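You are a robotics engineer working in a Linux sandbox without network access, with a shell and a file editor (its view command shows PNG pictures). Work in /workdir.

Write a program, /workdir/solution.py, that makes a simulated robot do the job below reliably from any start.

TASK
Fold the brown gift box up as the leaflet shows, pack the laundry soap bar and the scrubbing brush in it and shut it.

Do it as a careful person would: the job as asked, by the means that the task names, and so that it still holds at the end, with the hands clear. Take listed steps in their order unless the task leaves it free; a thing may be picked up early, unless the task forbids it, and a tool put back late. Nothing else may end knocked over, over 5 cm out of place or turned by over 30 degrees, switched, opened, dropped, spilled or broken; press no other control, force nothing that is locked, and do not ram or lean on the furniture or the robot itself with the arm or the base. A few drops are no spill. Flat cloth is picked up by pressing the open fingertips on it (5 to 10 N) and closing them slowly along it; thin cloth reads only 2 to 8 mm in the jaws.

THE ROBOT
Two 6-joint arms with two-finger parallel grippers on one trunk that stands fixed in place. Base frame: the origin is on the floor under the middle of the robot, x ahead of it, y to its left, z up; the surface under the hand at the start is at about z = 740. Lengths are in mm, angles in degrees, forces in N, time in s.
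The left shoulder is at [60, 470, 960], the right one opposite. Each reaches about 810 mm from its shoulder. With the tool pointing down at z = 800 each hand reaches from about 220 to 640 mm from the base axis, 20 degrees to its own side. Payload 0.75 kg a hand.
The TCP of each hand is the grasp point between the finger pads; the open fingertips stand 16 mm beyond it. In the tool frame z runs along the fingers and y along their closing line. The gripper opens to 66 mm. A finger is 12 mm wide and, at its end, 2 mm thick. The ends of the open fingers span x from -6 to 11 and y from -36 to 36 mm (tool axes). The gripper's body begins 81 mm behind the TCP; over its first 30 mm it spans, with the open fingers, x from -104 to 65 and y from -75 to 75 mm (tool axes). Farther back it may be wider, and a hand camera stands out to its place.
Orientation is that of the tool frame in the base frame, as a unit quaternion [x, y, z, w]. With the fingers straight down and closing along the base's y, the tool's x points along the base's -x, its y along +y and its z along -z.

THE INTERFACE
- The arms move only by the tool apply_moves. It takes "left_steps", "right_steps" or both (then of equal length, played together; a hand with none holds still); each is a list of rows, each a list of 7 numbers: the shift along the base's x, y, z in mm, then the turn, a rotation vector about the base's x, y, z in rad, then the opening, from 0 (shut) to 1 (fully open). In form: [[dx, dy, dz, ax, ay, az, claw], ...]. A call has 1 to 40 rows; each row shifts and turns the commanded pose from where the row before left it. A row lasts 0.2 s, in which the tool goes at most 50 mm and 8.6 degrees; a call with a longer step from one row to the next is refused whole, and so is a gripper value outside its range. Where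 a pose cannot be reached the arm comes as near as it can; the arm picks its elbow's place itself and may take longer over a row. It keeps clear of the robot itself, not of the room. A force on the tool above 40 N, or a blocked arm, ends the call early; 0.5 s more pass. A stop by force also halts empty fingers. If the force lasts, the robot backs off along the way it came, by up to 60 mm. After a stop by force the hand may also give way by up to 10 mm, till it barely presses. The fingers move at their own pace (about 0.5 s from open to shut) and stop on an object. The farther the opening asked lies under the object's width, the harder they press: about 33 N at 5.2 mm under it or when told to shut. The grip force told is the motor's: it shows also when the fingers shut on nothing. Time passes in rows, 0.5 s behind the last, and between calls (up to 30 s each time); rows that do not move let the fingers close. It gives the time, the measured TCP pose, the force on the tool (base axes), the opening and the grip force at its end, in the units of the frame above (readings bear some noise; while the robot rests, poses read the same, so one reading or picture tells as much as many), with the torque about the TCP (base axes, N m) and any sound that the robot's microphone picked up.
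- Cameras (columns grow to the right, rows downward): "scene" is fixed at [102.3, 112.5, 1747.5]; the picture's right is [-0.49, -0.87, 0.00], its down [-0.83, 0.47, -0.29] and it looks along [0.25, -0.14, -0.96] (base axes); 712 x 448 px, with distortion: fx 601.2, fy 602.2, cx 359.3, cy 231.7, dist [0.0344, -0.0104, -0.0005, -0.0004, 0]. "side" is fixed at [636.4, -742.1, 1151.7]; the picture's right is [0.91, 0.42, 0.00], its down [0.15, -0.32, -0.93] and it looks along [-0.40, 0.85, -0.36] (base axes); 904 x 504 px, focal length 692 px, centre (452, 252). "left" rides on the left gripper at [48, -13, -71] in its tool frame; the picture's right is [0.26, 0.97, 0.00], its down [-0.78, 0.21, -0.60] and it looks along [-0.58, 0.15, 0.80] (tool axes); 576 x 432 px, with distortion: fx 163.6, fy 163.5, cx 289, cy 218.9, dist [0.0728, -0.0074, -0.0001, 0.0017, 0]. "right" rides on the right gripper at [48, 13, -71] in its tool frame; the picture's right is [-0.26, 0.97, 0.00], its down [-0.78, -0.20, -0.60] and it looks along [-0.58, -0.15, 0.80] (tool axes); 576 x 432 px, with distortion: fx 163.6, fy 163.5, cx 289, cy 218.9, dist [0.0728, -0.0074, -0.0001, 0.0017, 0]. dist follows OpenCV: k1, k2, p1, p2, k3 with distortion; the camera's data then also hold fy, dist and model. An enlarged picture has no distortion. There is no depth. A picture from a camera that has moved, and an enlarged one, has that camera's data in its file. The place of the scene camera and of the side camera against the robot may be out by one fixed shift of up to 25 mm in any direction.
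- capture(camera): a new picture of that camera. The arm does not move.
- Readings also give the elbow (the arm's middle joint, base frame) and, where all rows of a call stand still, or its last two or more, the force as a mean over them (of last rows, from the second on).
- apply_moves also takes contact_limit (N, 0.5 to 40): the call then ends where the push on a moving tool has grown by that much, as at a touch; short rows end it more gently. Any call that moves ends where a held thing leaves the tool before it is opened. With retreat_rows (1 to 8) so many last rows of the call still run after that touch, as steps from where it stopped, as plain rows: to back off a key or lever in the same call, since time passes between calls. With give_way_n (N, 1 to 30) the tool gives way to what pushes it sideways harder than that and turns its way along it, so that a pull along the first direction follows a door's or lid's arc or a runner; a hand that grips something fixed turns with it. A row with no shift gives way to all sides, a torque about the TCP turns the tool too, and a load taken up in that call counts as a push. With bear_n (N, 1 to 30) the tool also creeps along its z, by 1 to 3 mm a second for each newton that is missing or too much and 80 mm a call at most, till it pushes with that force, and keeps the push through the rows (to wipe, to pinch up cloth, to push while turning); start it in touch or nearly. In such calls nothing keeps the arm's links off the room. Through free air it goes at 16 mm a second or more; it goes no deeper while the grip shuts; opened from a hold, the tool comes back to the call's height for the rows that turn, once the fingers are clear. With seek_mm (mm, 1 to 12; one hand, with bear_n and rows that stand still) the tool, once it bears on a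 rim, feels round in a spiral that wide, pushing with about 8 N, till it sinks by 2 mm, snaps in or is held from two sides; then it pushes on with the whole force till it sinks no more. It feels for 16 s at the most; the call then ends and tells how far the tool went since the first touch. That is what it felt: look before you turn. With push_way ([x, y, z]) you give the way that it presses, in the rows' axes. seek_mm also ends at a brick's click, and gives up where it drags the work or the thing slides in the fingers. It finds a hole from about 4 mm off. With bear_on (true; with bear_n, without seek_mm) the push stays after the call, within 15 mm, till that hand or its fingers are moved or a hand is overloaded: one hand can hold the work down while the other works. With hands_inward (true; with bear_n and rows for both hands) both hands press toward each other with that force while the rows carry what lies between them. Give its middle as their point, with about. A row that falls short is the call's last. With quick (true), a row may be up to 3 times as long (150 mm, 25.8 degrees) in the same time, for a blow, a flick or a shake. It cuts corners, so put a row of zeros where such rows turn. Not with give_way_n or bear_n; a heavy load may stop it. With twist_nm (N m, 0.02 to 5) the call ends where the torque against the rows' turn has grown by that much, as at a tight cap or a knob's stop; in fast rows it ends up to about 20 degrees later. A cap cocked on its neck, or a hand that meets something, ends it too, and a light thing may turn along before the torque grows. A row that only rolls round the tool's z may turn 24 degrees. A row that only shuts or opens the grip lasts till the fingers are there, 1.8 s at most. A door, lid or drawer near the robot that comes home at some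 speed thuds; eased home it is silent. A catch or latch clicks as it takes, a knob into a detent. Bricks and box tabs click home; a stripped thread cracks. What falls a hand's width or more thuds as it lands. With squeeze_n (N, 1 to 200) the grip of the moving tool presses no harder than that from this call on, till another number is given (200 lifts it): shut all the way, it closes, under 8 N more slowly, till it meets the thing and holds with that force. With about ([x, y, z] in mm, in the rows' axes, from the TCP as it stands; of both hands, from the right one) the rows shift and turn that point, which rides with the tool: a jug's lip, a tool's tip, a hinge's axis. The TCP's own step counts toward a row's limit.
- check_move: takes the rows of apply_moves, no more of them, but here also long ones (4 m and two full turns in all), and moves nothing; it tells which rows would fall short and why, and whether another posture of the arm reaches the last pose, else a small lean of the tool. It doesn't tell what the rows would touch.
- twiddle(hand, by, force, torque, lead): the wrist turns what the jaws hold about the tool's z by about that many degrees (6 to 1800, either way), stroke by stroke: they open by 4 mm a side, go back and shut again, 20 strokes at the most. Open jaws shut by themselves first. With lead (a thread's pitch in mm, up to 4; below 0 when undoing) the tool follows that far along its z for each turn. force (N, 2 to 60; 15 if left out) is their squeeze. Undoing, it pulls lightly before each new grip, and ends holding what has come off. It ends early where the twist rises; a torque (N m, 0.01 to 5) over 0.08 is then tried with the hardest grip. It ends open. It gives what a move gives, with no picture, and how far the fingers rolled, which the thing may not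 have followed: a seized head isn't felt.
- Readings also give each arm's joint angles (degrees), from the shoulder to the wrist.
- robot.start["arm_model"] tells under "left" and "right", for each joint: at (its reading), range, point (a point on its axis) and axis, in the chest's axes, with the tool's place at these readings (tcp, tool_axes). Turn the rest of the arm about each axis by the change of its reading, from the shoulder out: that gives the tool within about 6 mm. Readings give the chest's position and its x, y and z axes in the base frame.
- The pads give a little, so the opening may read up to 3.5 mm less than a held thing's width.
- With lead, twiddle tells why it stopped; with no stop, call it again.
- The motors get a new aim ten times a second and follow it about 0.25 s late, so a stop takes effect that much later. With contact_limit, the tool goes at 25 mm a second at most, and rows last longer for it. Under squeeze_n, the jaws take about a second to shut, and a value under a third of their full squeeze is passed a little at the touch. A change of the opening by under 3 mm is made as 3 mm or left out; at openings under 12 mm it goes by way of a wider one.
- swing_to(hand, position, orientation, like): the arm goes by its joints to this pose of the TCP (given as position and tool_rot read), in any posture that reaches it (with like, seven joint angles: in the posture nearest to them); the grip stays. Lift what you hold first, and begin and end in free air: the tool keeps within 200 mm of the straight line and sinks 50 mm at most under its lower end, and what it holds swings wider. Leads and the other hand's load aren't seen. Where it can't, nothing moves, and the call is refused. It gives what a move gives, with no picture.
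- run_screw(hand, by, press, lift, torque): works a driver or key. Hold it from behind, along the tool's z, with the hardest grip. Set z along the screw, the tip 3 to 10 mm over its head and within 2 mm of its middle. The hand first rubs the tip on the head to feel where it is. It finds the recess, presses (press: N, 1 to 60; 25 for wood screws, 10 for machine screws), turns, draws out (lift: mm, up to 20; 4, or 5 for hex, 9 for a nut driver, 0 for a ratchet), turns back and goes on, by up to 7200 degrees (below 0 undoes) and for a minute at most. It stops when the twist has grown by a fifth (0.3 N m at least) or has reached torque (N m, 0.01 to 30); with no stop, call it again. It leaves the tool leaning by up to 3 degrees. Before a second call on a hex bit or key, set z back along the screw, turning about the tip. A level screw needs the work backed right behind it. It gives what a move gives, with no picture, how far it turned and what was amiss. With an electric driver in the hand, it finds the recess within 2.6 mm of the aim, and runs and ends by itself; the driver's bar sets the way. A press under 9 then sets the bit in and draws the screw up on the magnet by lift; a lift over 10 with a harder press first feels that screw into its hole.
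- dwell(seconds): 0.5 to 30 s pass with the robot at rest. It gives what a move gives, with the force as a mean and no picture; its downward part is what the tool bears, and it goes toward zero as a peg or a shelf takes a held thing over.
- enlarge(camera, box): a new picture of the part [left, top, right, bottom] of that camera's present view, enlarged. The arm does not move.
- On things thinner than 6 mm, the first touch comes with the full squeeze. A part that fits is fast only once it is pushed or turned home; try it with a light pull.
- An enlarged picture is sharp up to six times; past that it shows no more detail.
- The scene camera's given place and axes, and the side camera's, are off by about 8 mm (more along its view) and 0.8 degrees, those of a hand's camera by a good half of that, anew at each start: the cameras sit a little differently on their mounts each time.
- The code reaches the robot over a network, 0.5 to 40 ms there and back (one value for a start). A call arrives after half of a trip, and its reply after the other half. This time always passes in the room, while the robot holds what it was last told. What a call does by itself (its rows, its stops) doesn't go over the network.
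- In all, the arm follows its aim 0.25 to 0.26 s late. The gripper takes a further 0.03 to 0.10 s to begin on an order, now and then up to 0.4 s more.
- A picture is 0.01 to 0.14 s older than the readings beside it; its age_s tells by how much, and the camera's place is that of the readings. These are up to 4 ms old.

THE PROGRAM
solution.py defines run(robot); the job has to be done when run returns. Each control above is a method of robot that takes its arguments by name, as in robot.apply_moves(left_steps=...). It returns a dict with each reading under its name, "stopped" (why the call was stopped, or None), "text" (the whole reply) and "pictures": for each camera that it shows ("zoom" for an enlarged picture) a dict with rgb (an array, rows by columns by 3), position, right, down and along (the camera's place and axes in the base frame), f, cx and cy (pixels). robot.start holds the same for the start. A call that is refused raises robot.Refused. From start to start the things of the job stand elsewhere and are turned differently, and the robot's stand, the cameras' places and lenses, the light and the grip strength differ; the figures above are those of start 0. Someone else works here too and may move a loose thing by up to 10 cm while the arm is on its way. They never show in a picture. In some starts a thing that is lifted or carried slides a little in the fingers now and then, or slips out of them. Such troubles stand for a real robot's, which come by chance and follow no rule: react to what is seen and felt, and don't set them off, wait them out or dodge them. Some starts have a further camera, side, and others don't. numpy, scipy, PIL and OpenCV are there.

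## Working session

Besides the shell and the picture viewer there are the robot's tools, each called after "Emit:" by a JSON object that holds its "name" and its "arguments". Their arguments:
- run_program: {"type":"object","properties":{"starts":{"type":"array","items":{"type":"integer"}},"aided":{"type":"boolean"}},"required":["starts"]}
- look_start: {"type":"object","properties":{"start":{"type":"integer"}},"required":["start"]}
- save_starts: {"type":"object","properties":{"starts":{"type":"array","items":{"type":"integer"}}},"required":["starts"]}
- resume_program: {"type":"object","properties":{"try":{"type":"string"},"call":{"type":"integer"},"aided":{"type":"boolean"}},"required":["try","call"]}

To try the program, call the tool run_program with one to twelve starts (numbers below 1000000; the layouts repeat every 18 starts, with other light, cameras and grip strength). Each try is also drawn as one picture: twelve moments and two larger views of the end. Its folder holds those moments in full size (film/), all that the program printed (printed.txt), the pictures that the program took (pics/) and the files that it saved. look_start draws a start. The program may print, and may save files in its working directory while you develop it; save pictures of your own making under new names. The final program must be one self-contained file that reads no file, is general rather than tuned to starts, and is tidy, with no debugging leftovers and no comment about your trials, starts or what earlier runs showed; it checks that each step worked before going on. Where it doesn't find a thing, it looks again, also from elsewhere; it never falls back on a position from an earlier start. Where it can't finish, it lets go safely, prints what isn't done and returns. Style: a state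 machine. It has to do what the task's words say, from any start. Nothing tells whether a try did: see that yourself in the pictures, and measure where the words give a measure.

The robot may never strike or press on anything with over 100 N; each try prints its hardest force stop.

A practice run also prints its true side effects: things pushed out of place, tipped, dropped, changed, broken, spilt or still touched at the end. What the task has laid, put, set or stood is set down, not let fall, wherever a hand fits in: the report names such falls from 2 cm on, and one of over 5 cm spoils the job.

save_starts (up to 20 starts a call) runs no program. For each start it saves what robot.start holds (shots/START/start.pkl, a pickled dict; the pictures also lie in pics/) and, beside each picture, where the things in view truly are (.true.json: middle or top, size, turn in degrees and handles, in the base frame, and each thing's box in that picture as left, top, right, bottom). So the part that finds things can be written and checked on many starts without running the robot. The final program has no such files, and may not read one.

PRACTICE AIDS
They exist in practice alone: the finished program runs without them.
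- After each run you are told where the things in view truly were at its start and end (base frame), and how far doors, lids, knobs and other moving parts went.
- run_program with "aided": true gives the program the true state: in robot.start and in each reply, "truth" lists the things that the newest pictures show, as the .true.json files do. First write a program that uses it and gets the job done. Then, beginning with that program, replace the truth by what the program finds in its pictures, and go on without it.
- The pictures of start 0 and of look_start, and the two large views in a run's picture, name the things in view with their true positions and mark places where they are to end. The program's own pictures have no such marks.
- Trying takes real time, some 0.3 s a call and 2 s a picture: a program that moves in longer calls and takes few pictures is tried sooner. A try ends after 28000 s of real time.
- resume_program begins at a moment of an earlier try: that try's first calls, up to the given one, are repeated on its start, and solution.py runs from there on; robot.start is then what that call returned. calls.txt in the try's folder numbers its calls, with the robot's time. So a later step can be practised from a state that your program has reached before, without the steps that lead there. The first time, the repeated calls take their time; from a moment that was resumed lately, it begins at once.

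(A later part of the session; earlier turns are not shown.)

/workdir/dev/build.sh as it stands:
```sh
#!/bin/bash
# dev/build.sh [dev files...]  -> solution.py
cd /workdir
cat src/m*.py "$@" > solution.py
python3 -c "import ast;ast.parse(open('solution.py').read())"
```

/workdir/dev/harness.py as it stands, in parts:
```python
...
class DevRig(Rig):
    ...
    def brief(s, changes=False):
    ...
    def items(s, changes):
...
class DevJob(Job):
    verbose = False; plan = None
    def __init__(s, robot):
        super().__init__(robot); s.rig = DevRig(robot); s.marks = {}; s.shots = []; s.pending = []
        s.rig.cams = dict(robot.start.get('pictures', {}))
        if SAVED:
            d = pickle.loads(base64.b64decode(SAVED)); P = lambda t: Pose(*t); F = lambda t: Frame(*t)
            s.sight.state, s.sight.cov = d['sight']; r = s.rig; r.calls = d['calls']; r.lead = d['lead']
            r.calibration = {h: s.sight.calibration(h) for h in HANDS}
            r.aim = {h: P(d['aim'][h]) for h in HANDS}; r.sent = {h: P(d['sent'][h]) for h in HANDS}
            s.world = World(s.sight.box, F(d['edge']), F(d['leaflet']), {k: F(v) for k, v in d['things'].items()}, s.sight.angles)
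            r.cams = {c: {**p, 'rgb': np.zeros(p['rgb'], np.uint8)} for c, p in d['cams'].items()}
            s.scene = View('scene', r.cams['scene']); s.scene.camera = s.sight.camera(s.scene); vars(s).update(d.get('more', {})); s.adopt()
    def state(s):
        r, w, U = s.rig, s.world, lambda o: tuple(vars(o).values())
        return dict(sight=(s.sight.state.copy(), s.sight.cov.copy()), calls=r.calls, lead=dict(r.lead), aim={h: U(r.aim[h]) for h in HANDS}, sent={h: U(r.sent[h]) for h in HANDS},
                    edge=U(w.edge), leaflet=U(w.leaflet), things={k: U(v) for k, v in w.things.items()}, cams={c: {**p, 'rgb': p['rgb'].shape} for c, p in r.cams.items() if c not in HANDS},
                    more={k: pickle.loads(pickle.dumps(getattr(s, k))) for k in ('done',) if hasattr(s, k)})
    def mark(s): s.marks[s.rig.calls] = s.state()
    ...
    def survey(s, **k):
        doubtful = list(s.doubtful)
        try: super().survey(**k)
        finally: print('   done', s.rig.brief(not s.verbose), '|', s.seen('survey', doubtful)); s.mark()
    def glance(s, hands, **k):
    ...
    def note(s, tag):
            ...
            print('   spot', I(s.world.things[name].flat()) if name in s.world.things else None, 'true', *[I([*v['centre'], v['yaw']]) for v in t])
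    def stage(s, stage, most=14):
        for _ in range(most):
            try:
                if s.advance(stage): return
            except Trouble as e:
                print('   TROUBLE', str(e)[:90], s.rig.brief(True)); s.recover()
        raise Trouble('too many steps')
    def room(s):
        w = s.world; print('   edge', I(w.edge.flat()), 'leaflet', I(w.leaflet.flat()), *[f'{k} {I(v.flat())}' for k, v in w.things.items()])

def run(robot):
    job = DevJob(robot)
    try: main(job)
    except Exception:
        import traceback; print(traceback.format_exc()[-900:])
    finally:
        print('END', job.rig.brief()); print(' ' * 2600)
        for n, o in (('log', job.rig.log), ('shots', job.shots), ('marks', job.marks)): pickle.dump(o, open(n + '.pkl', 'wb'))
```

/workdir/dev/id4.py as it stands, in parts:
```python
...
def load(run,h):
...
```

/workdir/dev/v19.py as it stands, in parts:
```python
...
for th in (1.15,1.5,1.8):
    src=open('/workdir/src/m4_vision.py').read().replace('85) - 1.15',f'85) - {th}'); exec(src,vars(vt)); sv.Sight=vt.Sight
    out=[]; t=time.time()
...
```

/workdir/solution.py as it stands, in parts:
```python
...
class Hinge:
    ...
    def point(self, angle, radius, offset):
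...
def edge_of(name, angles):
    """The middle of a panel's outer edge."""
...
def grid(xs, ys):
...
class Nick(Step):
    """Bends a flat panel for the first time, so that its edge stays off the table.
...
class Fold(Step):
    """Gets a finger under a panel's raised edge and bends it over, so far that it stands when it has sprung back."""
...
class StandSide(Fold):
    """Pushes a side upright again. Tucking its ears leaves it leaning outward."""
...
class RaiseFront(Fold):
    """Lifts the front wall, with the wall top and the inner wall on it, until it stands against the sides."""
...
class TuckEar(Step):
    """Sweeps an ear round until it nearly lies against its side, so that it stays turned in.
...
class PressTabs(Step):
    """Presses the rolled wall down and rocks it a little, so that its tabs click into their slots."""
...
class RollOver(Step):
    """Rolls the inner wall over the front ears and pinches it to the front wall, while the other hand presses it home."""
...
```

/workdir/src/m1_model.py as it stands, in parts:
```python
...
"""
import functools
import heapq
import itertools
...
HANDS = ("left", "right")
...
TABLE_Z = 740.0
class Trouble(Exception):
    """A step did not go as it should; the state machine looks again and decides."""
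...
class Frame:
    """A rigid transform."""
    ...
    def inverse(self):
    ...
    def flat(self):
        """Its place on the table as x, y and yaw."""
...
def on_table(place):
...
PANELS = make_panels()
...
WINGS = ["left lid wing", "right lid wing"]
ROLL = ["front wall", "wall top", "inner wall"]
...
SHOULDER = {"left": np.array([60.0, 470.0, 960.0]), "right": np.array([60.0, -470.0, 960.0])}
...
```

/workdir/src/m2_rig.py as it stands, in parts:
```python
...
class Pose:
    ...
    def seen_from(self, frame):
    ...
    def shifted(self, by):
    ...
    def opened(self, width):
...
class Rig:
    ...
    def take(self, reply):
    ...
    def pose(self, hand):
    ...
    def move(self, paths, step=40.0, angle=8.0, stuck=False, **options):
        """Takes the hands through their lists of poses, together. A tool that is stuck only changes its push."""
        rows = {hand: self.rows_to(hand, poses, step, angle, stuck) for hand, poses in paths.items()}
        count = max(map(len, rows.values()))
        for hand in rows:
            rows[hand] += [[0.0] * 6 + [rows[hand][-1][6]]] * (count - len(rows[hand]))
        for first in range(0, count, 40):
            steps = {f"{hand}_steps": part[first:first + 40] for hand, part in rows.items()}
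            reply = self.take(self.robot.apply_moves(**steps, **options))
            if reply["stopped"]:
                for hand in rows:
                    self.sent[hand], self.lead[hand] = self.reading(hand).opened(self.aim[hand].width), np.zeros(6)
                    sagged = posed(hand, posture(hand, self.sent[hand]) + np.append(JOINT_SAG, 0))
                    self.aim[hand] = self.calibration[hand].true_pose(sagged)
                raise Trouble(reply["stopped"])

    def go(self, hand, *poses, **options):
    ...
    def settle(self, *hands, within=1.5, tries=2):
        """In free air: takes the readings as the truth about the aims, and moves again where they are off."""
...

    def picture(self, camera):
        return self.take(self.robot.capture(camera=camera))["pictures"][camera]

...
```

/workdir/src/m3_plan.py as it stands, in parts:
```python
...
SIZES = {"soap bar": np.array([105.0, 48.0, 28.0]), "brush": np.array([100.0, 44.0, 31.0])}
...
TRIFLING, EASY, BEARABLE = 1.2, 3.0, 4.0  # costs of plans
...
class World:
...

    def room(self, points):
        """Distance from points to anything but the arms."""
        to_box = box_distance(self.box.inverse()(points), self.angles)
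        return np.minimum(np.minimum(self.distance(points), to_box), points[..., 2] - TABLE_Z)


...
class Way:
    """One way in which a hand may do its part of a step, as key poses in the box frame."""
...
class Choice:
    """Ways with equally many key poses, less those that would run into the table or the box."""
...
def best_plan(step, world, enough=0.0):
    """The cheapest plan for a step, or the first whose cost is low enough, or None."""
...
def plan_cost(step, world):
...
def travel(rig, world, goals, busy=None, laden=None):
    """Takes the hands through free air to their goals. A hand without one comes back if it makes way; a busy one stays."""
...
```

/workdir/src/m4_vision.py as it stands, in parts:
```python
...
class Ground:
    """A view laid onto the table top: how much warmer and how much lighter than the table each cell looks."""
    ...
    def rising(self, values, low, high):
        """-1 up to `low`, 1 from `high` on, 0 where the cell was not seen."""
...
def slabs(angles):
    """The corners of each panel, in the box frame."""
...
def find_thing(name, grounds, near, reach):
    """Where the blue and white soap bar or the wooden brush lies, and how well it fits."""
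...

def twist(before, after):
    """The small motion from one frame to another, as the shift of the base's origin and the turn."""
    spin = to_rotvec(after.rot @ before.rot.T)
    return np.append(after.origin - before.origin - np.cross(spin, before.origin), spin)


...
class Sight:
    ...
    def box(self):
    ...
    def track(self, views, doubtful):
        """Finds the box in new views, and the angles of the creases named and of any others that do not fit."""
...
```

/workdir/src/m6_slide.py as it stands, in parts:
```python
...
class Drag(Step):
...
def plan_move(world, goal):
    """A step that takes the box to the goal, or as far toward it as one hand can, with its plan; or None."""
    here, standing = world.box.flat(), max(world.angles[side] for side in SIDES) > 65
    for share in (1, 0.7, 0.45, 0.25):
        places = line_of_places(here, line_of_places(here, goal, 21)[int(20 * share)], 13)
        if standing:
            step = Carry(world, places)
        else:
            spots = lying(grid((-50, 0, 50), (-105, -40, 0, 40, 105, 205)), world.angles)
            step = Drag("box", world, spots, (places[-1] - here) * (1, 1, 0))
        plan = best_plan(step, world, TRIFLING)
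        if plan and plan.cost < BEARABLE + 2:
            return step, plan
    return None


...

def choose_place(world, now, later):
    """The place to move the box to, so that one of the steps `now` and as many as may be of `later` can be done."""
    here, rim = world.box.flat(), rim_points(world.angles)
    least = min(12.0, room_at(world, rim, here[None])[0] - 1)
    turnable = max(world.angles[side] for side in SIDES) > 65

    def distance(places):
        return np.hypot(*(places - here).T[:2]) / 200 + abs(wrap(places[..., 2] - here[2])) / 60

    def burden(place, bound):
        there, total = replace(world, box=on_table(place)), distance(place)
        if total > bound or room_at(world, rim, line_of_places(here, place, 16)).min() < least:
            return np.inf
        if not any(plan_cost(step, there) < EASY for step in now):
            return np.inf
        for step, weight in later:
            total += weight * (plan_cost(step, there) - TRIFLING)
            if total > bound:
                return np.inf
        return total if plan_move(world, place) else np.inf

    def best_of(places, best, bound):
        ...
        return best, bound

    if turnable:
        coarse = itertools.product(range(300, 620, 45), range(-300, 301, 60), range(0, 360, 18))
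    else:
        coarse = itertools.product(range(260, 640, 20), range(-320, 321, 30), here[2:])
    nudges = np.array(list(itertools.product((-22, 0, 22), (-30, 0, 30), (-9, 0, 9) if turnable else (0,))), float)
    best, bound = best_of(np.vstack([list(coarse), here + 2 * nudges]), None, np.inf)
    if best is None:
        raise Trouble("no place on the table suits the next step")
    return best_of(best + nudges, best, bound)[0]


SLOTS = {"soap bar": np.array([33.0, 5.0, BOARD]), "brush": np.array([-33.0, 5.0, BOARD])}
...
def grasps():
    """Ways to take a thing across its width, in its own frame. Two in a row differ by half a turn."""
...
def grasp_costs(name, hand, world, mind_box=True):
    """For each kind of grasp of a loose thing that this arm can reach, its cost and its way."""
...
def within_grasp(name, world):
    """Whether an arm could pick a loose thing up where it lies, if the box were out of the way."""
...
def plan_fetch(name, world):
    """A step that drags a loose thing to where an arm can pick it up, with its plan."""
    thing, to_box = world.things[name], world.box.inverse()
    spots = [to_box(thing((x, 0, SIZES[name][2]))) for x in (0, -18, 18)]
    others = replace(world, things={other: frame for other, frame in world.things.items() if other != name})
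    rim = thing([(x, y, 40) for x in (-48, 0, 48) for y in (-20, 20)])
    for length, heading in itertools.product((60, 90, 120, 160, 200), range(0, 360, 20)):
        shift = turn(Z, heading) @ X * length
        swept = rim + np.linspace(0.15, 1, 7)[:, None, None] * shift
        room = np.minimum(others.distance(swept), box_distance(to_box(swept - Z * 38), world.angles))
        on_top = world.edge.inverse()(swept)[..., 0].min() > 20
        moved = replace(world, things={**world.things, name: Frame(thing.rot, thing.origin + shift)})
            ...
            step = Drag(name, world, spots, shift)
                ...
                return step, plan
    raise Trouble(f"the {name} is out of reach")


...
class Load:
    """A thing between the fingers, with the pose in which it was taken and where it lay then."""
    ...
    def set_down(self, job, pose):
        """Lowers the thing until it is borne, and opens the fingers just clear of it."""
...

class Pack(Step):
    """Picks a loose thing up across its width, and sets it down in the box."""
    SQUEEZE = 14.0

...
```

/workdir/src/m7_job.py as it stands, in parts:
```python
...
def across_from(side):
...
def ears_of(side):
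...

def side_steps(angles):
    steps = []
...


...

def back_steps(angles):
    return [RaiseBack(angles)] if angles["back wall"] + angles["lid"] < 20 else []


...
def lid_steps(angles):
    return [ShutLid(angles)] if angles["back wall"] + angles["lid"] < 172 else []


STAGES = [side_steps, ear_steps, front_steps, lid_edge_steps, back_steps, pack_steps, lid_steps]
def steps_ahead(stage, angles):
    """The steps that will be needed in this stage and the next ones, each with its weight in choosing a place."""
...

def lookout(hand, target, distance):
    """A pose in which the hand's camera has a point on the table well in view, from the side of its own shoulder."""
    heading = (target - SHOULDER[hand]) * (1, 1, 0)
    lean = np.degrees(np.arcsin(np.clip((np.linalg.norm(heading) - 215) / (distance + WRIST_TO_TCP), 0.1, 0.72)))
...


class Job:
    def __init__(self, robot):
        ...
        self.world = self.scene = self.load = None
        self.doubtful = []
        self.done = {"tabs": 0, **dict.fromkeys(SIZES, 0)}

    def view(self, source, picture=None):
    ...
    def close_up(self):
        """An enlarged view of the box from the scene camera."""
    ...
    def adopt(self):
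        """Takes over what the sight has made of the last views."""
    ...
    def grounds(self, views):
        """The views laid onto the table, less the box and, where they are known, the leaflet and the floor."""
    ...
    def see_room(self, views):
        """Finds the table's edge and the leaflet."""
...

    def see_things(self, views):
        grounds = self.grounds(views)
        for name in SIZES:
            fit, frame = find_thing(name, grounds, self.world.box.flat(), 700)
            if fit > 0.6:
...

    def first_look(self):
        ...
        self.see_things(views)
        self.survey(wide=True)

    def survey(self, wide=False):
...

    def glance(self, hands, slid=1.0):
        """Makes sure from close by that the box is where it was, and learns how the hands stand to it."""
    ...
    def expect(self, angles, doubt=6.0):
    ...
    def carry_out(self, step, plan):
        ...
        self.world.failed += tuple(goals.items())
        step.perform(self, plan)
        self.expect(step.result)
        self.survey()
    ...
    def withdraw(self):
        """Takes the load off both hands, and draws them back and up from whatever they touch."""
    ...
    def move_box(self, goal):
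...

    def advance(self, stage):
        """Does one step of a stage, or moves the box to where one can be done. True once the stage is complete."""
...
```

```bash
cd /workdir && cp -r src src_bak_067 && python3 - <<'EOF'
import re
def sub(path, old, new, count=1):
    s = open(path).read()
    assert s.count(old) >= 1, (path, old)
    open(path, 'w').write(s.replace(old, new, count))

sub('src/m1_model.py', "import functools\n", "import collections\nimport enum\nimport functools\n")

# ---- planning
sub('src/m3_plan.py', '''    def room(self, points):
        """Distance from points to anything but the arms."""''', '''    def without(self, name):
        return replace(self, things={other: frame for other, frame in self.things.items() if other != name})

    def room(self, points):
        """Distance from points to anything but the arms."""''')

# ---- vision
sub('src/m4_vision.py', '''def twist(before, after):''', '''def bare_spots(grounds, radius):
    """Points round which the table is seen to be bare that far."""
    grey = sum(ground.rising(-abs(ground.warmth), -0.17, -0.07) for ground in grounds) > 0
    room = cv2.distanceTransform(np.pad(cv2.medianBlur(np.uint8(grey), 7), 1), cv2.DIST_L2, 3)[1:-1, 1:-1] * Ground.CELL
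    return grounds[0].cells[::6, ::6][room[::6, ::6] > radius]


def twist(before, after):''')

# ---- things
s = open('src/m6_slide.py').read()
s = s.replace('''    others = replace(world, things={other: frame for other, frame in world.things.items() if other != name})
''', '')
s = s.replace("room = np.minimum(others.distance(swept),", "room = np.minimum(world.distance(swept, [name]),")
s = s[:s.index('class Pack(Step):')] + '''class Transfer(Step):
    """Picks a loose thing up across its width, and sets it down at a place given in the box frame."""
    SQUEEZE = 14.0

    def __init__(self, name, angles, place, known=None):
        self.name, self.touched, self.place = name, [name], place
        ways = [Way(0.0, [key.seen_from(place).opened(SIZES[name][1] + 6) for key in way.keys], way.style) for way in grasps().ways]
        self.work = Choice(ways, [(1, angles)])
        self.known = {} if known is None else known

    def grasp(self, hand, way, world):
        key = hand, *world.box.flat()
        if key not in self.known:
            self.known[key] = grasp_costs(self.name, hand, world) if self.name in world.things else {}
        return self.known[key].get(way.style, (np.inf, None))

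    def surcharge(self, hand, way, world):
        return self.grasp(hand, way, world)[0]

    def approach(self, plan, world):
        self.pick = self.grasp(plan.hand, plan.way, world)[1]
        return {plan.hand: self.pick.keys[0].seen_from(world.things[self.name])}

    def look(self, job, plan):
        job.spot(self.name, plan.hand)

    def pick_up(self, job, hand):
        rig = job.rig
        above, hold = (key.seen_from(job.world.things[self.name]) for key in self.pick.keys)
        rig.go(hand, above, hold.shifted(Z * 32), step=25)
        rig.settle(hand, within=2, tries=1)
        rig.go(hand, hold, step=12)
        if rig.pose(hand).tcp[2] - hold.tcp[2] > 7:
            raise Trouble(f"a finger has landed on the {self.name}")
        rig.go(hand, hold.opened(0), squeeze_n=self.SQUEEZE)
        job.note(f"gripped {rig.pose(hand).width:.1f}")
        job.load = Load(self.name, hand, rig.pose(hand), job.world.things.pop(self.name))
        job.load.check(rig)
        rig.go(hand, above.opened(0), step=20)
        job.load.check(rig)

    def put_down(self, job, plan):
        job.load.set_down(job, plan.way.keys[1].seen_from(job.world.box))
        job.world.things[self.name] = job.world.box @ self.place

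    def perform(self, job, plan):
        rig, hand = job.rig, plan.hand
        self.pick_up(job, hand)
        travel(rig, job.world, {hand: plan.way.keys[0].seen_from(job.world.box).opened(0)}, laden=hand)
        job.load.check(rig)
        self.put_down(job, plan)
        rig.go(hand, rig.aim[hand].shifted(Z * 95), step=22)


class Pack(Transfer):
    """Sets a loose thing down in its half of the box."""

    def __init__(self, name, angles):
        super().__init__(name, angles, Frame(turn(Z, 90), SLOTS[name]))
        self.result = {name: 1}

    def put_down(self, job, plan):
        job.load.set_down(job, plan.way.keys[1].seen_from(job.glance([plan.hand])))
        job.expect(self.result)


def from_work(points):
    """How far points lie from the middle of the place that both arms reach well."""
    return np.linalg.norm(points[..., :2] - (440, 20), axis=-1)


def plan_park(name, world, spots):
    """A step that sets a loose thing down on one of these spots, well away from the work, with its plan; or None."""
    thing, known = world.things[name], {}
    spots = spots[from_work(spots) > from_work(thing.origin) + 50]
    order = np.argsort(0.1 * np.linalg.norm(spots - thing.origin[:2], axis=1) - np.minimum(from_work(spots), 400))
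    hands = [hand for hand in HANDS if any(cost < EASY for cost, _ in grasp_costs(name, hand, world).values())]
    for spot, hand in itertools.product(spots[order], hands):
        way = spot - SHOULDER[hand][:2]
        for yaw in np.degrees(np.arctan2(*way[::-1])) + np.array([0, 180, 40, 220, -40, 140]) if 260 < np.hypot(*way) < 630 else ():
            step = Transfer(name, world.angles, world.box.inverse() @ on_table([*spot, yaw]), known)
            if (plan := best_plan(step, world, TRIFLING)) and plan.cost < EASY:
                return step, plan
    return None
'''
s = s.replace('''    if best is None:
        raise Trouble("no place on the table suits the next step")
    return best_of(best + nudges, best, bound)[0]''', '''    return None if best is None else best_of(best + nudges, best, bound)[0]''')
s = s.replace('''"""The place to move the box to, so that one of the steps `now` and as many as may be of `later` can be done."""''',
 '''"""A place for the box where one of the steps `now` and as many as may be of `later` can be done; or None."""''')
s = s.replace("def choose_place(world, now, later):", "def choose_place(world, now, later, most=EASY):").replace("plan_cost(step, there) < EASY for step in now", "plan_cost(step, there) < most for step in now")
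open('src/m6_slide.py', 'w').write(s)
sub('src/m3_plan.py', '''    def without(self, name):
        return replace(self, things={other: frame for other, frame in self.things.items() if other != name})

''', '')

# ---- stages
s = open('src/m7_job.py').read()
a, b = s.index('def side_steps'), s.index('def back_steps')
s = s[:a] + '''def short_of(angles, name, goal, kind):
    """Whether a crease needs a step of this kind. The goal is eased once the step has been repeated."""
    return angles[name] < goal - 2.5 * max(0, angles.get((kind, name), 0) - 1)


def side_steps(angles):
    steps = []
    for name in SIDES:
        if angles[name] < 5:
            steps.append(Nick(name, angles, (-40, 0, 40)))
        elif short_of(angles, name, 83, Fold) and max(angles[ear] for ear in ears_of(name)) < 30:
            steps.append(Fold(name, angles, (-50, 0, 50), across_from(name)))
    return steps


def ear_steps(angles):
    steps = []
    for side in SIDES:
        ears = [TuckEar(ear, angles) for ear in ears_of(side) if short_of(angles, ear, 80, TuckEar)]
        steps += ears or [StandSide(side, angles, across_from(side))] * short_of(angles, side, 83, StandSide)
    return steps


def front_steps(angles):
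    if angles["front wall"] > 82 and sum(angles[name] for name in ROLL) > 258:
        return [] if angles["tabs"] else [PressTabs(angles)]
    if angles["front wall"] > 30:
        leaning = [side for side in SIDES if short_of(angles, side, 83, StandSide)]
        return [StandSide(side, angles, across_from(side)) for side in leaning] or [RollOver(angles)]
    if edge_of("inner wall", angles)[2] > 6:
        return [RaiseFront(angles)]
    return [Nick("inner wall", angles, (-15, 0, 15))]


def lid_edge_steps(angles):
    steps, angles = [], {**angles, "back wall": 0.0, "lid": 0.0}
    for name in (*WINGS, "lid flap"):
        out = PANELS[name].out
        offsets = np.array([210.0, 222.0, 235.0]) * out[0] if name in WINGS else (-40, 0, 40)
        if angles[name] < 5:
            steps.append(Nick(name, angles, offsets))
        elif name in WINGS and short_of(angles, name, 88, Fold):
            spots = grid(-out[0] * np.array([0, 25, 50, 72]), (185, 215, 245))
            steps.append(Fold(name, angles, offsets, spots, top=175.0, press=22.0))
        elif short_of(angles, name, 42, Fold):
            steps.append(Fold(name, angles, offsets, grid((-60, -30, 0, 30, 60), (192, 207, 222)), top=104.0, press=0.0))
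    return steps


''' + s[b:]
s = s.replace('''angles["back wall"] + angles["lid"] < 172 else []''', '''angles["back wall"] + angles["lid"] < 170 else []''')
s = s.replace('''def lookout(hand, target, distance):
    """A pose in which the hand's camera has a point on the table well in view, from the side of its own shoulder."""
    heading = (target - SHOULDER[hand]) * (1, 1, 0)''', '''def lookout(hand, target, distance):
    """A pose in which the hand's camera has a point on the table well in view, from the side of its own shoulder."""
    heading = (target - SHOULDER[hand]) * (1, 1, 0)''')
s = s.replace('''        for name in SIZES:
            fit, frame = find_thing(name, grounds, self.world.box.flat(), 700)''', '''        for name in self.unpacked():
            fit, frame = find_thing(name, grounds, self.world.box.flat(), 700)''')
s = s.replace('''    def see_things(self, views):''', '''    def unpacked(self):
        return [name for name in SIZES if not self.done[name]]

    def see_things(self, views):''')
a, b = s.index('        self.survey(wide=True)\n'), s.index('    def glance(')
s = s[:a] + '''
    def look_round(self, target, distance):
        """Draws both hands back to where their cameras see a point. After a failure they look from elsewhere."""
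        aside = 70 * turn(Z, 130 * self.failed_looks)[:, 0] * bool(self.failed_looks)
        travel(self.rig, self.world, {hand: lookout(hand, target + aside, distance + 50 * (self.failed_looks % 2)) for hand in HANDS})
        return [*map(self.view, HANDS)]

    def survey(self, wide=False):
        """Looks at the box with the hands' cameras and the scene camera, and returns the views."""
        world, doubtful, wide = self.world, self.doubtful, wide or self.failed_looks > 0
        corners = [corners for name, corners in zip(PANELS, slabs(world.angles)) if name in doubtful or not doubtful]
        views = self.look_round(world.box(np.vstack(corners).mean(0) * (0.7, 0.7, 0)), 420 if wide else 300)
        views.insert(0, self.view("scene") if wide else self.close_up())
        self.failed_looks += 1
        self.sight.track(views, doubtful)
        self.doubtful, self.failed_looks = [], 0
        self.adopt()
        self.see_things(views)
        return views

    def look_for(self, name):
        """Looks for a loose thing that is not where it was, over one part of the table after another."""
        for target in ((420, -280), (420, 280), (600, -100), (300, 0)):
            self.see_things([*self.look_round(np.array([*target, TABLE_Z]), 400), self.view("scene")])
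            if name in self.world.things:
                return
        raise Trouble(f"the {name} is not to be seen")

''' + s[b:]
s = s.replace('''        self.doubtful = []
        self.done = {''', '''        self.doubtful, self.failed_looks = [], 0
        self.done = {''')
s = s.replace('''        step.perform(self, plan)
        self.expect(step.result)''', '''        step.perform(self, plan)
        self.expect({**step.result, (type(step), step.name): self.done.get((type(step), step.name), 0) + 1})''')
a = s.index('    def advance(self, stage):')
s = s[:a] + '''    def clear_away(self, within):
        """Does one step to get a loose thing away that lies this near to the work. False if there is none to do."""
        near = [name for name, frame in self.world.things.items() if from_work(frame.origin) < within]
        spots = bare_spots(self.grounds(self.survey(wide=True)), 72) if near else None
        for name in sorted(near, key=lambda name: not within_grasp(name, self.world)):
            if move := plan_park(name, self.world, spots) if within_grasp(name, self.world) else plan_fetch(name, self.world):
                self.carry_out(*move)
                return True
        return False

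    def make_way(self, stage, steps):
        """Moves the box to where one of the steps can be done, or else a loose thing that is in the way."""
        later = steps_ahead(stage, self.world.angles)
        place = choose_place(self.world, steps, later, EASY)
        if place is None and stage is not pack_steps and self.clear_away(360):
            return
        if place is None and (place := choose_place(self.world, steps, later, BEARABLE - 0.2)) is None:
            raise Trouble("no place on the table suits the next step")
        self.move_box(place)

    def advance(self, stage):
        """Does one step of a stage, or something that makes one possible. True once the stage is complete."""
        steps = stage(self.world.angles)
        plans = [(plan, step) for step in steps if (plan := best_plan(step, self.world)) and plan.cost < BEARABLE]
        loose = [step.name for step in steps if isinstance(step, Pack)]
        if plans:
            plan, step = min(plans, key=lambda pair: pair[0].cost)
            self.carry_out(step, plan)
        elif missing := [name for name in loose if name not in self.world.things]:
            self.look_for(missing[0])
        elif loose and not any(within_grasp(name, self.world) for name in loose):
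            if not (move := plan_fetch(loose[0], self.world)):
                raise Trouble(f"the {loose[0]} is out of reach")
            self.carry_out(*move)
        elif steps:
            self.make_way(stage, steps)
        return not steps
'''
open('src/m7_job.py', 'w').write(s)
sub('src/m6_slide.py', '''    raise Trouble(f"the {name} is out of reach")
''', "    return None\n")
sub('src/m6_slide.py', "an arm can pick it up, with its plan.", "an arm can pick it up, with its plan; or None.")
sub('src/m6_slide.py', "def choose_place(world, now, later, most=EASY):", "def choose_place(world, now, later, most):")

open('src/m8_states.py', 'w').write('''

# ---------------------------------------------------------------- the state machine

class State(enum.Enum):
    LOOK = "find the box, the soap bar and the brush"
    CLEAR = "make room for the work"
    SIDES = "raise the sides"
    EARS = "turn the ears in"
    FRONT = "roll the front wall over the ears and lock its tabs"
    LID_EDGES = "fold the lid's wings and flap"
    BACK = "raise the back wall"
    PACK = "pack the soap bar and the brush"
    SHUT = "shut the lid"
    CHECK = "see that the lid stays shut"
    DONE = enum.auto()
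    RECOVER = enum.auto()
    GIVE_UP = enum.auto()


AGENDA = list(State)[:list(State).index(State.DONE) + 1]
STAGE_OF = dict(zip(AGENDA[2:], STAGES))


class Machine:
    """Goes through the agenda. Each turn does one step and looks at its outcome; a trouble leads by way of RECOVER."""
    MOST_TURNS = 30
    MOST_TROUBLES = 10

    def __init__(self, job):
        self.job, self.state, self.task = job, State.LOOK, State.LOOK
        self.turns, self.troubles = collections.Counter(), collections.Counter()
        self.last_trouble = None

    def onward(self):
        return AGENDA[AGENDA.index(self.state) + 1]

    def look(self):
        if not self.job.world:
            self.job.first_look()
        views = self.job.survey(wide=True)
        self.job.see_room(views)
        self.job.see_things(views)
        for name in SIZES:
            if name not in self.job.world.things:
                self.job.look_for(name)
        return self.onward()

    def clear(self):
        return self.state if self.troubles[self.state] < 4 and self.job.clear_away(250) else self.onward()

    def work(self):
        return self.onward() if self.job.advance(STAGE_OF[self.state]) else self.state

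    def check(self):
        self.job.rig.wait(5)
        self.job.survey()
        return State.SHUT if lid_steps(self.job.world.angles) else self.onward()

    def recover(self):
        self.job.withdraw()
        self.job.survey()
        return self.task

    def turn(self):
        """Handles the present state, and returns the next."""
        handlers = {State.LOOK: self.look, State.CLEAR: self.clear, State.CHECK: self.check, State.RECOVER: self.recover}
        if self.state is not State.RECOVER:
            self.task = self.state
        self.turns[self.task] += 1
        if self.turns[self.task] > self.MOST_TURNS or self.troubles[self.task] > self.MOST_TROUBLES:
            return State.GIVE_UP
        try:
            return handlers.get(self.state, self.work)()
        except (Trouble, ValueError, LookupError) as trouble:
            self.note_trouble(trouble)
            return State.RECOVER if self.job.world else State.LOOK

    def note_trouble(self, trouble):
        self.troubles[self.task] += 1
        self.last_trouble = trouble

    def give_up(self):
        try:
            self.job.withdraw()
        except Trouble as trouble:
            print(f"The hands could not be drawn back: {trouble}")
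        left = "; ".join(state.value for state in AGENDA[AGENDA.index(self.task):-1])
        print(f"Not done: {left}. Last trouble: {self.last_trouble or 'the steps had no effect'}")

    def run(self):
        while self.state not in (State.DONE, State.GIVE_UP):
            self.state = self.turn()
        if self.state is State.GIVE_UP:
            self.give_up()
        else:
            print("The box is folded, packed and shut.")


def run(robot):
    Machine(Job(robot)).run()
''')
sub('src/m2_rig.py', '''    def picture(self, camera):''', '''    def wait(self, seconds):
        self.take(self.robot.dwell(seconds=seconds))

    def picture(self, camera):''')
sub('src/m2_rig.py', '''            reply = self.take(self.robot.apply_moves(**steps, **options))
            if reply["stopped"]:''', '''            try:
                stopped = self.take(self.robot.apply_moves(**steps, **options))["stopped"]
            except self.robot.Refused as refusal:
                stopped = str(refusal)
            if stopped:''')
sub('src/m2_rig.py', 'raise Trouble(reply["stopped"])', 'raise Trouble(stopped)')

# ---- harness
s = open('dev/harness.py').read()
s = s.replace("        try: super().survey(**k)\n", "        try: return super().survey(**k)\n")
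s = s.replace("more={k: pickle.loads(pickle.dumps(getattr(s, k))) for k in ('done',) if hasattr(s, k)})", "more=dict(done={(k if isinstance(k, str) else (k[0].__name__, k[1])): v for k, v in s.done.items()}, task=s.task), heard='click' * ('click' in r.heard))")
s = s.replace("vars(s).update(d.get('more', {})); s.adopt()", "vars(s).update(d.get('more', {})); r.heard = d.get('heard', '')\n            s.done = {(k if isinstance(k, str) else (globals()[k[0]], k[1])): v for k, v in s.done.items()}; s.adopt()")
s = s.replace("verbose = False; plan = None", "verbose = True; plan = None; task = 'LOOK'")
a, b = s.index("    def stage(s, stage"), s.index("    def room(s)")
s = s[:a] + '''    def see_room(s, views): super().see_room(views); s.room()
''' + s[b:]
s = s.replace("def run(robot):", '''class DevMachine(Machine):
    until = State.DONE; MOST_TROUBLES = 4
    def __init__(s, job):
        super().__init__(job); s.state = s.task = State[job.task]
    def turn(s):
        if s.state is s.until: return State.DONE
        if s.state is not s.task and s.state is not State.RECOVER: print('####', s.state.name, s.job.rig.brief(), f'cpu {_time.process_time():.0f}')
        if s.state is not State.RECOVER: s.job.task = s.state.name
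        return super().turn()
    def note_trouble(s, e):
        super().note_trouble(e); print('   TROUBLE', str(e)[:110], s.job.rig.brief(True))
        if not isinstance(e, Trouble):
            import traceback; print(traceback.format_exc()[-700:])

def main(job): DevMachine(job).run()

def run(robot):''')
open('dev/harness.py', 'w').write(s)
EOF
cat > dev/t7.py <<'EOF'

DevMachine.until = State.CLEAR
EOF
dev/build.sh dev/harness.py dev/t7.py
python3 -m pyflakes solution.py 2>/dev/null | head; python3 - <<'EOF'
exec(open('/workdir/solution.py').read())
print(AGENDA, STAGE_OF)
EOF
```

```text
Traceback (most recent call last):
  File "<stdin>", line 1, in <module>
  File "<string>", line 2481, in <module>
  File "<string>", line 2492, in State
TypeError: unable to increment 'turn the ears in'
```

```bash
cd /workdir && python3 - <<'EOF'
s=open('src/m8_states.py').read()
s=s.replace('''    DONE = enum.auto()
    RECOVER = enum.auto()
    GIVE_UP = enum.auto()''','''    DONE = "end"
    RECOVER = "draw the hands back and look again"
    GIVE_UP = "let go and tell what is not done"''')
open('src/m8_states.py','w').write(s)
s=open('src/m1_model.py').read(); assert 'import enum' in s
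EOF
dev/build.sh dev/harness.py dev/t7.py && python3 - <<'EOF'
exec(open('/workdir/solution.py').read())
print([a.name for a in AGENDA], {k.name:v.__name__ for k,v in STAGE_OF.items()})
EOF
```

```text
['LOOK', 'CLEAR', 'SIDES', 'EARS', 'FRONT', 'LID_EDGES', 'BACK', 'PACK', 'SHUT', 'CHECK', 'DONE'] {'SIDES': 'side_steps', 'EARS': 'ear_steps', 'FRONT': 'front_steps', 'LID_EDGES': 'lid_edge_steps', 'BACK': 'back_steps', 'PACK': 'pack_steps', 'SHUT': 'lid_steps'}
```

Emit:
{"name": "run_program", "arguments": {"starts": [1,2,9,13,14,17,5,31,22,25,6,8], "aided": true}}

```text
start 1: the program ran to its end; ended at 5 s after 4 calls; force stops 0; side effects: none; picture: runs/067_start1/film.png
truly, at the start (base frame, mm): brown gift box middle [353.0, 105.0, 741.0], turned 32.0 degrees; laundry soap bar middle [486.0, -139.0, 754.0], turned 98.0 degrees; brown gift box inside top [352.0, 107.0, 743.0], turned 32.0 degrees; scrubbing brush middle [595.0, -107.0, 755.0], turned -58.0 degrees; brown gift box left front ear middle [305.0, -45.0, 741.0], turned to -0.0 degrees (shut 90.0, open 0.0); brown gift box inner wall middle [442.0, -37.0, 741.0], turned to -0.0 degrees (shut 90.0, open 0.0); brown gift box wall top middle [425.0, -11.0, 741.0], turned to -0.0 degrees (shut 90.0, open 0.0); brown gift box front wall middle [408.0, 16.0, 741.0], turned to -0.0 degrees (shut 90.0, open 0.0); brown gift box back wall middle [297.0, 195.0, 741.0], turned to -0.0 degrees (shut 90.0, open 0.0); brown gift box left back ear middle [196.0, 129.0, 741.0], turned to 0.0 degrees (shut 90.0, open 0.0); brown gift box left side middle [251.0, 42.0, 741.0], turned to -0.0 degrees (shut 90.0, open 0.0); brown gift box right back ear middle [400.0, 256.0, 741.0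], turned to 0.0 degrees (shut 90.0, open 0.0); brown gift box right side middle [454.0, 169.0, 741.0], turned to -0.0 degrees (shut 90.0, open 0.0); brown gift box lid middle [244.0, 280.0, 741.0], turned to 0.0 degrees (shut 90.0, open 0.0); brown gift box left lid wing middle [150.0, 225.0, 741.0], turned to 0.0 degrees (shut 90.0, open 0.0); brown gift box right lid wing middle [334.0, 340.0, 741.0], turned to 0.0 degrees (shut 90.0, open 0.0)
truly, at the end (base frame, mm): brown gift box middle [353.0, 105.0, 741.0], turned 32.0 degrees; laundry soap bar middle [486.0, -139.0, 754.0], turned 98.0 degrees; brown gift box inside top [352.0, 107.0, 743.0], turned 32.0 degrees; scrubbing brush middle [595.0, -107.0, 755.0], turned -58.0 degrees; brown gift box left front ear middle [305.0, -45.0, 741.0], turned to -0.0 degrees (shut 90.0, open 0.0); brown gift box left side middle [251.0, 42.0, 741.0], turned to -0.0 degrees (shut 90.0, open 0.0); brown gift box wall top middle [425.0, -11.0, 741.0], turned to -0.0 degrees (shut 90.0, open 0.0); brown gift box front wall middle [408.0, 16.0, 741.0], turned to -0.0 degrees (shut 90.0, open 0.0); brown gift box inner wall middle [442.0, -37.0, 741.0], turned to -0.0 degrees (shut 90.0, open 0.0); brown gift box lid middle [244.0, 280.0, 741.0], turned to 0.0 degrees (shut 90.0, open 0.0); brown gift box left back ear middle [196.0, 129.0, 741.0], turned to 0.0 degrees (shut 90.0, open 0.0); brown gift box back wall middle [297.0, 195.0, 741.0], turned to -0.0 degrees (shut 90.0, open 0.0); brown gift box left lid wing middle [150.0, 225.0, 741.0], turned to 0.0 degrees (shut 90.0, open 0.0); brown gift box lid flap middle [193.0, 360.0, 741.0], turned to 0.0 degrees (shut 90.0, open 0.0); brown gift box right lid wing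 middle [334.0, 340.0, 741.0], turned to 0.0 degrees (shut 90.0, open 0.0); brown gift box right back ear middle [400.0, 256.0, 741.0], turned to 0.0 degrees (shut 90.0, open 0.0)
truly, parts that move: brown gift box left front ear turns from 90 (shut) to 0 (open) degrees: -0 at the start, -0 to -0 on the way, -0 at the end; brown gift box inner wall turns from 90 (shut) to 0 (open) degrees: -0 at the start, -0 to -0 on the way, -0 at the end; brown gift box wall top turns from 90 (shut) to 0 (open) degrees: -0 at the start, -0 to -0 on the way, -0 at the end; brown gift box front wall turns from 90 (shut) to 0 (open) degrees: -0 at the start, -0 to -0 on the way, -0 at the end; brown gift box back wall turns from 90 (shut) to 0 (open) degrees: -0 at the start, -0 to -0 on the way, -0 at the end; brown gift box left back ear turns from 90 (shut) to 0 (open) degrees: 0 at the start, 0 to 0 on the way, 0 at the end; brown gift box left side turns from 90 (shut) to 0 (open) degrees: -0 at the start, -0 to -0 on the way, -0 at the end; brown gift box right back ear turns from 90 (shut) to 0 (open) degrees: 0 at the start, 0 to 0 on the way, 0 at the end

start 2: the program ran to its end; ended at 5 s after 4 calls; force stops 0; side effects: none; picture: runs/067_start2/film.png
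truly, at the start (base frame, mm): brown gift box middle [441.0, 229.0, 741.0], turned 59.0 degrees; laundry soap bar middle [592.0, -75.0, 754.0], turned 164.0 degrees; brown gift box inside top [439.0, 230.0, 743.0], turned 59.0 degrees; scrubbing brush middle [432.0, -23.0, 755.0], turned -107.0 degrees; brown gift box back wall middle [350.0, 283.0, 741.0], turned to -0.0 degrees (shut 90.0, open 0.0); brown gift box right back ear middle [414.0, 385.0, 741.0], turned to 0.0 degrees (shut 90.0, open 0.0); brown gift box left back ear middle [291.0, 179.0, 741.0], turned to 0.0 degrees (shut 90.0, open 0.0); brown gift box right side middle [503.0, 332.0, 741.0], turned to -0.0 degrees (shut 90.0, open 0.0); brown gift box left side middle [379.0, 126.0, 741.0], turned to 0.0 degrees (shut 90.0, open 0.0); brown gift box lid middle [265.0, 335.0, 741.0], turned to 0.0 degrees (shut 90.0, open 0.0); brown gift box front wall middle [531.0, 175.0, 741.0], turned to -0.0 degrees (shut 90.0, open 0.0); brown gift box right lid wing middle [318.0, 430.0, 741.0], turned to 0.0 degrees (shut 90.0, open 0.0); brown gift box left lid wing middle [206.0, 243.0, 741.0], turned to 0.0 degrees (shut 90.0, open 0.0); brown gift box wall top middle [558.0, 159.0, 741.0], turned to -0.0 degrees (shut 90.0, open 0.0); brown gift box right front ear middle [590.0, 280.0, 741.0], turned to -0.0 degrees (shut 90.0, open 0.0); brown gift box left front ear middle [467.0, 74.0, 741.0], turned to -0.0 degrees (shut 90.0, open 0.0)
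truly, at the end (base frame, mm): brown gift box middle [441.0, 229.0, 741.0], turned 59.0 degrees; laundry soap bar middle [592.0, -75.0, 754.0], turned 164.0 degrees; brown gift box inside top [439.0, 230.0, 743.0], turned 59.0 degrees; scrubbing brush middle [432.0, -23.0, 755.0], turned -107.0 degrees; brown gift box left side middle [379.0, 126.0, 741.0], turned to 0.0 degrees (shut 90.0, open 0.0); brown gift box left front ear middle [467.0, 74.0, 741.0], turned to -0.0 degrees (shut 90.0, open 0.0); brown gift box left back ear middle [291.0, 179.0, 741.0], turned to 0.0 degrees (shut 90.0, open 0.0); brown gift box lid middle [265.0, 335.0, 741.0], turned to 0.0 degrees (shut 90.0, open 0.0); brown gift box left lid wing middle [206.0, 243.0, 741.0], turned to 0.0 degrees (shut 90.0, open 0.0); brown gift box back wall middle [350.0, 283.0, 741.0], turned to -0.0 degrees (shut 90.0, open 0.0); brown gift box right lid wing middle [318.0, 430.0, 741.0], turned to 0.0 degrees (shut 90.0, open 0.0); brown gift box lid flap middle [183.0, 384.0, 741.0], turned to 0.0 degrees (shut 90.0, open 0.0); brown gift box front wall middle [531.0, 175.0, 741.0], turned to -0.0 degrees (shut 90.0, open 0.0); brown gift box right back ear middle [414.0, 385.0, 741.0], turned to 0.0 degrees (shut 90.0, open 0.0); brown gift box wall top middle [558.0, 159.0, 741.0], turned to -0.0 degrees (shut 90.0, open 0.0); brown gift box inner wall middle [585.0, 143.0, 741.0], turned to -0.0 degrees (shut 90.0, open 0.0)
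truly, parts that move: brown gift box back wall turns from 90 (shut) to 0 (open) degrees: -0 at the start, -0 to -0 on the way, -0 at the end; brown gift box right back ear turns from 90 (shut) to 0 (open) degrees: 0 at the start, 0 to 0 on the way, 0 at the end; brown gift box left back ear turns from 90 (shut) to 0 (open) degrees: 0 at the start, 0 to 0 on the way, 0 at the end; brown gift box right side turns from 90 (shut) to 0 (open) degrees: -0 at the start, -0 to -0 on the way, -0 at the end; brown gift box left side turns from 90 (shut) to 0 (open) degrees: 0 at the start, 0 to 0 on the way, 0 at the end; brown gift box lid turns from 90 (shut) to 0 (open) degrees: 0 at the start, 0 to 0 on the way, 0 at the end; brown gift box front wall turns from 90 (shut) to 0 (open) degrees: -0 at the start, -0 to -0 on the way, -0 at the end; brown gift box right lid wing turns from 90 (shut) to 0 (open) degrees: 0 at the start, 0 to 0 on the way, 0 at the end

start 9: the program ran to its end; ended at 6 s after 4 calls; force stops 0; side effects: none; picture: runs/067_start9/film.png
truly, at the start (base frame, mm): brown gift box middle [405.0, 123.0, 741.0], turned 78.0 degrees; laundry soap bar middle [567.0, -108.0, 754.0], turned -90.0 degrees; brown gift box inside top [403.0, 124.0, 743.0], turned 78.0 degrees; scrubbing brush middle [696.0, -182.0, 755.0], turned 119.0 degrees; brown gift box back wall middle [302.0, 146.0, 741.0], turned to -0.0 degrees (shut 90.0, open 0.0); brown gift box lid middle [204.0, 167.0, 741.0], turned to -0.0 degrees (shut 90.0, open 0.0); brown gift box left back ear middle [279.0, 28.0, 741.0], turned to 0.0 degrees (shut 90.0, open 0.0); brown gift box right back ear middle [330.0, 262.0, 741.0], turned to 0.0 degrees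 (shut 90.0, open 0.0); brown gift box left side middle [379.0, 6.0, 741.0], turned to 0.0 degrees (shut 90.0, open 0.0); brown gift box right side middle [431.0, 241.0, 741.0], turned to -0.0 degrees (shut 90.0, open 0.0); brown gift box left lid wing middle [178.0, 62.0, 741.0], turned to 0.0 degrees (shut 90.0, open 0.0); brown gift box right lid wing middle [224.0, 274.0, 741.0], turned to 0.0 degrees (shut 90.0, open 0.0); brown gift box front wall middle [508.0, 101.0, 741.0], turned to -0.0 degrees (shut 90.0, open 0.0); brown gift box lid flap middle [111.0, 188.0, 741.0], turned to 0.0 degrees (shut 90.0, open 0.0); brown gift box left front ear middle [479.0, -16.0, 741.0], turned to -0.0 degrees (shut 90.0, open 0.0); brown gift box wall top middle [539.0, 94.0, 741.0], turned to -0.0 degrees (shut 90.0, open 0.0)
truly, at the end (base frame, mm): brown gift box middle [405.0, 123.0, 741.0], turned 78.0 degrees; laundry soap bar middle [567.0, -108.0, 754.0], turned -90.0 degrees; brown gift box inside top [403.0, 124.0, 743.0], turned 78.0 degrees; scrubbing brush middle [696.0, -182.0, 755.0], turned 119.0 degrees; brown gift box left back ear middle [279.0, 28.0, 741.0], turned to 0.0 degrees (shut 90.0, open 0.0); brown gift box left side middle [379.0, 6.0, 741.0], turned to 0.0 degrees (shut 90.0, open 0.0); brown gift box left lid wing middle [178.0, 62.0, 741.0], turned to 0.0 degrees (shut 90.0, open 0.0); brown gift box right lid wing middle [224.0, 274.0, 741.0], turned to 0.0 degrees (shut 90.0, open 0.0); brown gift box right back ear middle [330.0, 262.0, 741.0], turned to 0.0 degrees (shut 90.0, open 0.0); brown gift box left front ear middle [479.0, -16.0, 741.0], turned to -0.0 degrees (shut 90.0, open 0.0); brown gift box lid middle [204.0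, 167.0, 741.0], turned to -0.0 degrees (shut 90.0, open 0.0); brown gift box back wall middle [302.0, 146.0, 741.0], turned to -0.0 degrees (shut 90.0, open 0.0); brown gift box lid flap middle [111.0, 188.0, 741.0], turned to 0.0 degrees (shut 90.0, open 0.0); brown gift box right side middle [431.0, 241.0, 741.0], turned to -0.0 degrees (shut 90.0, open 0.0)
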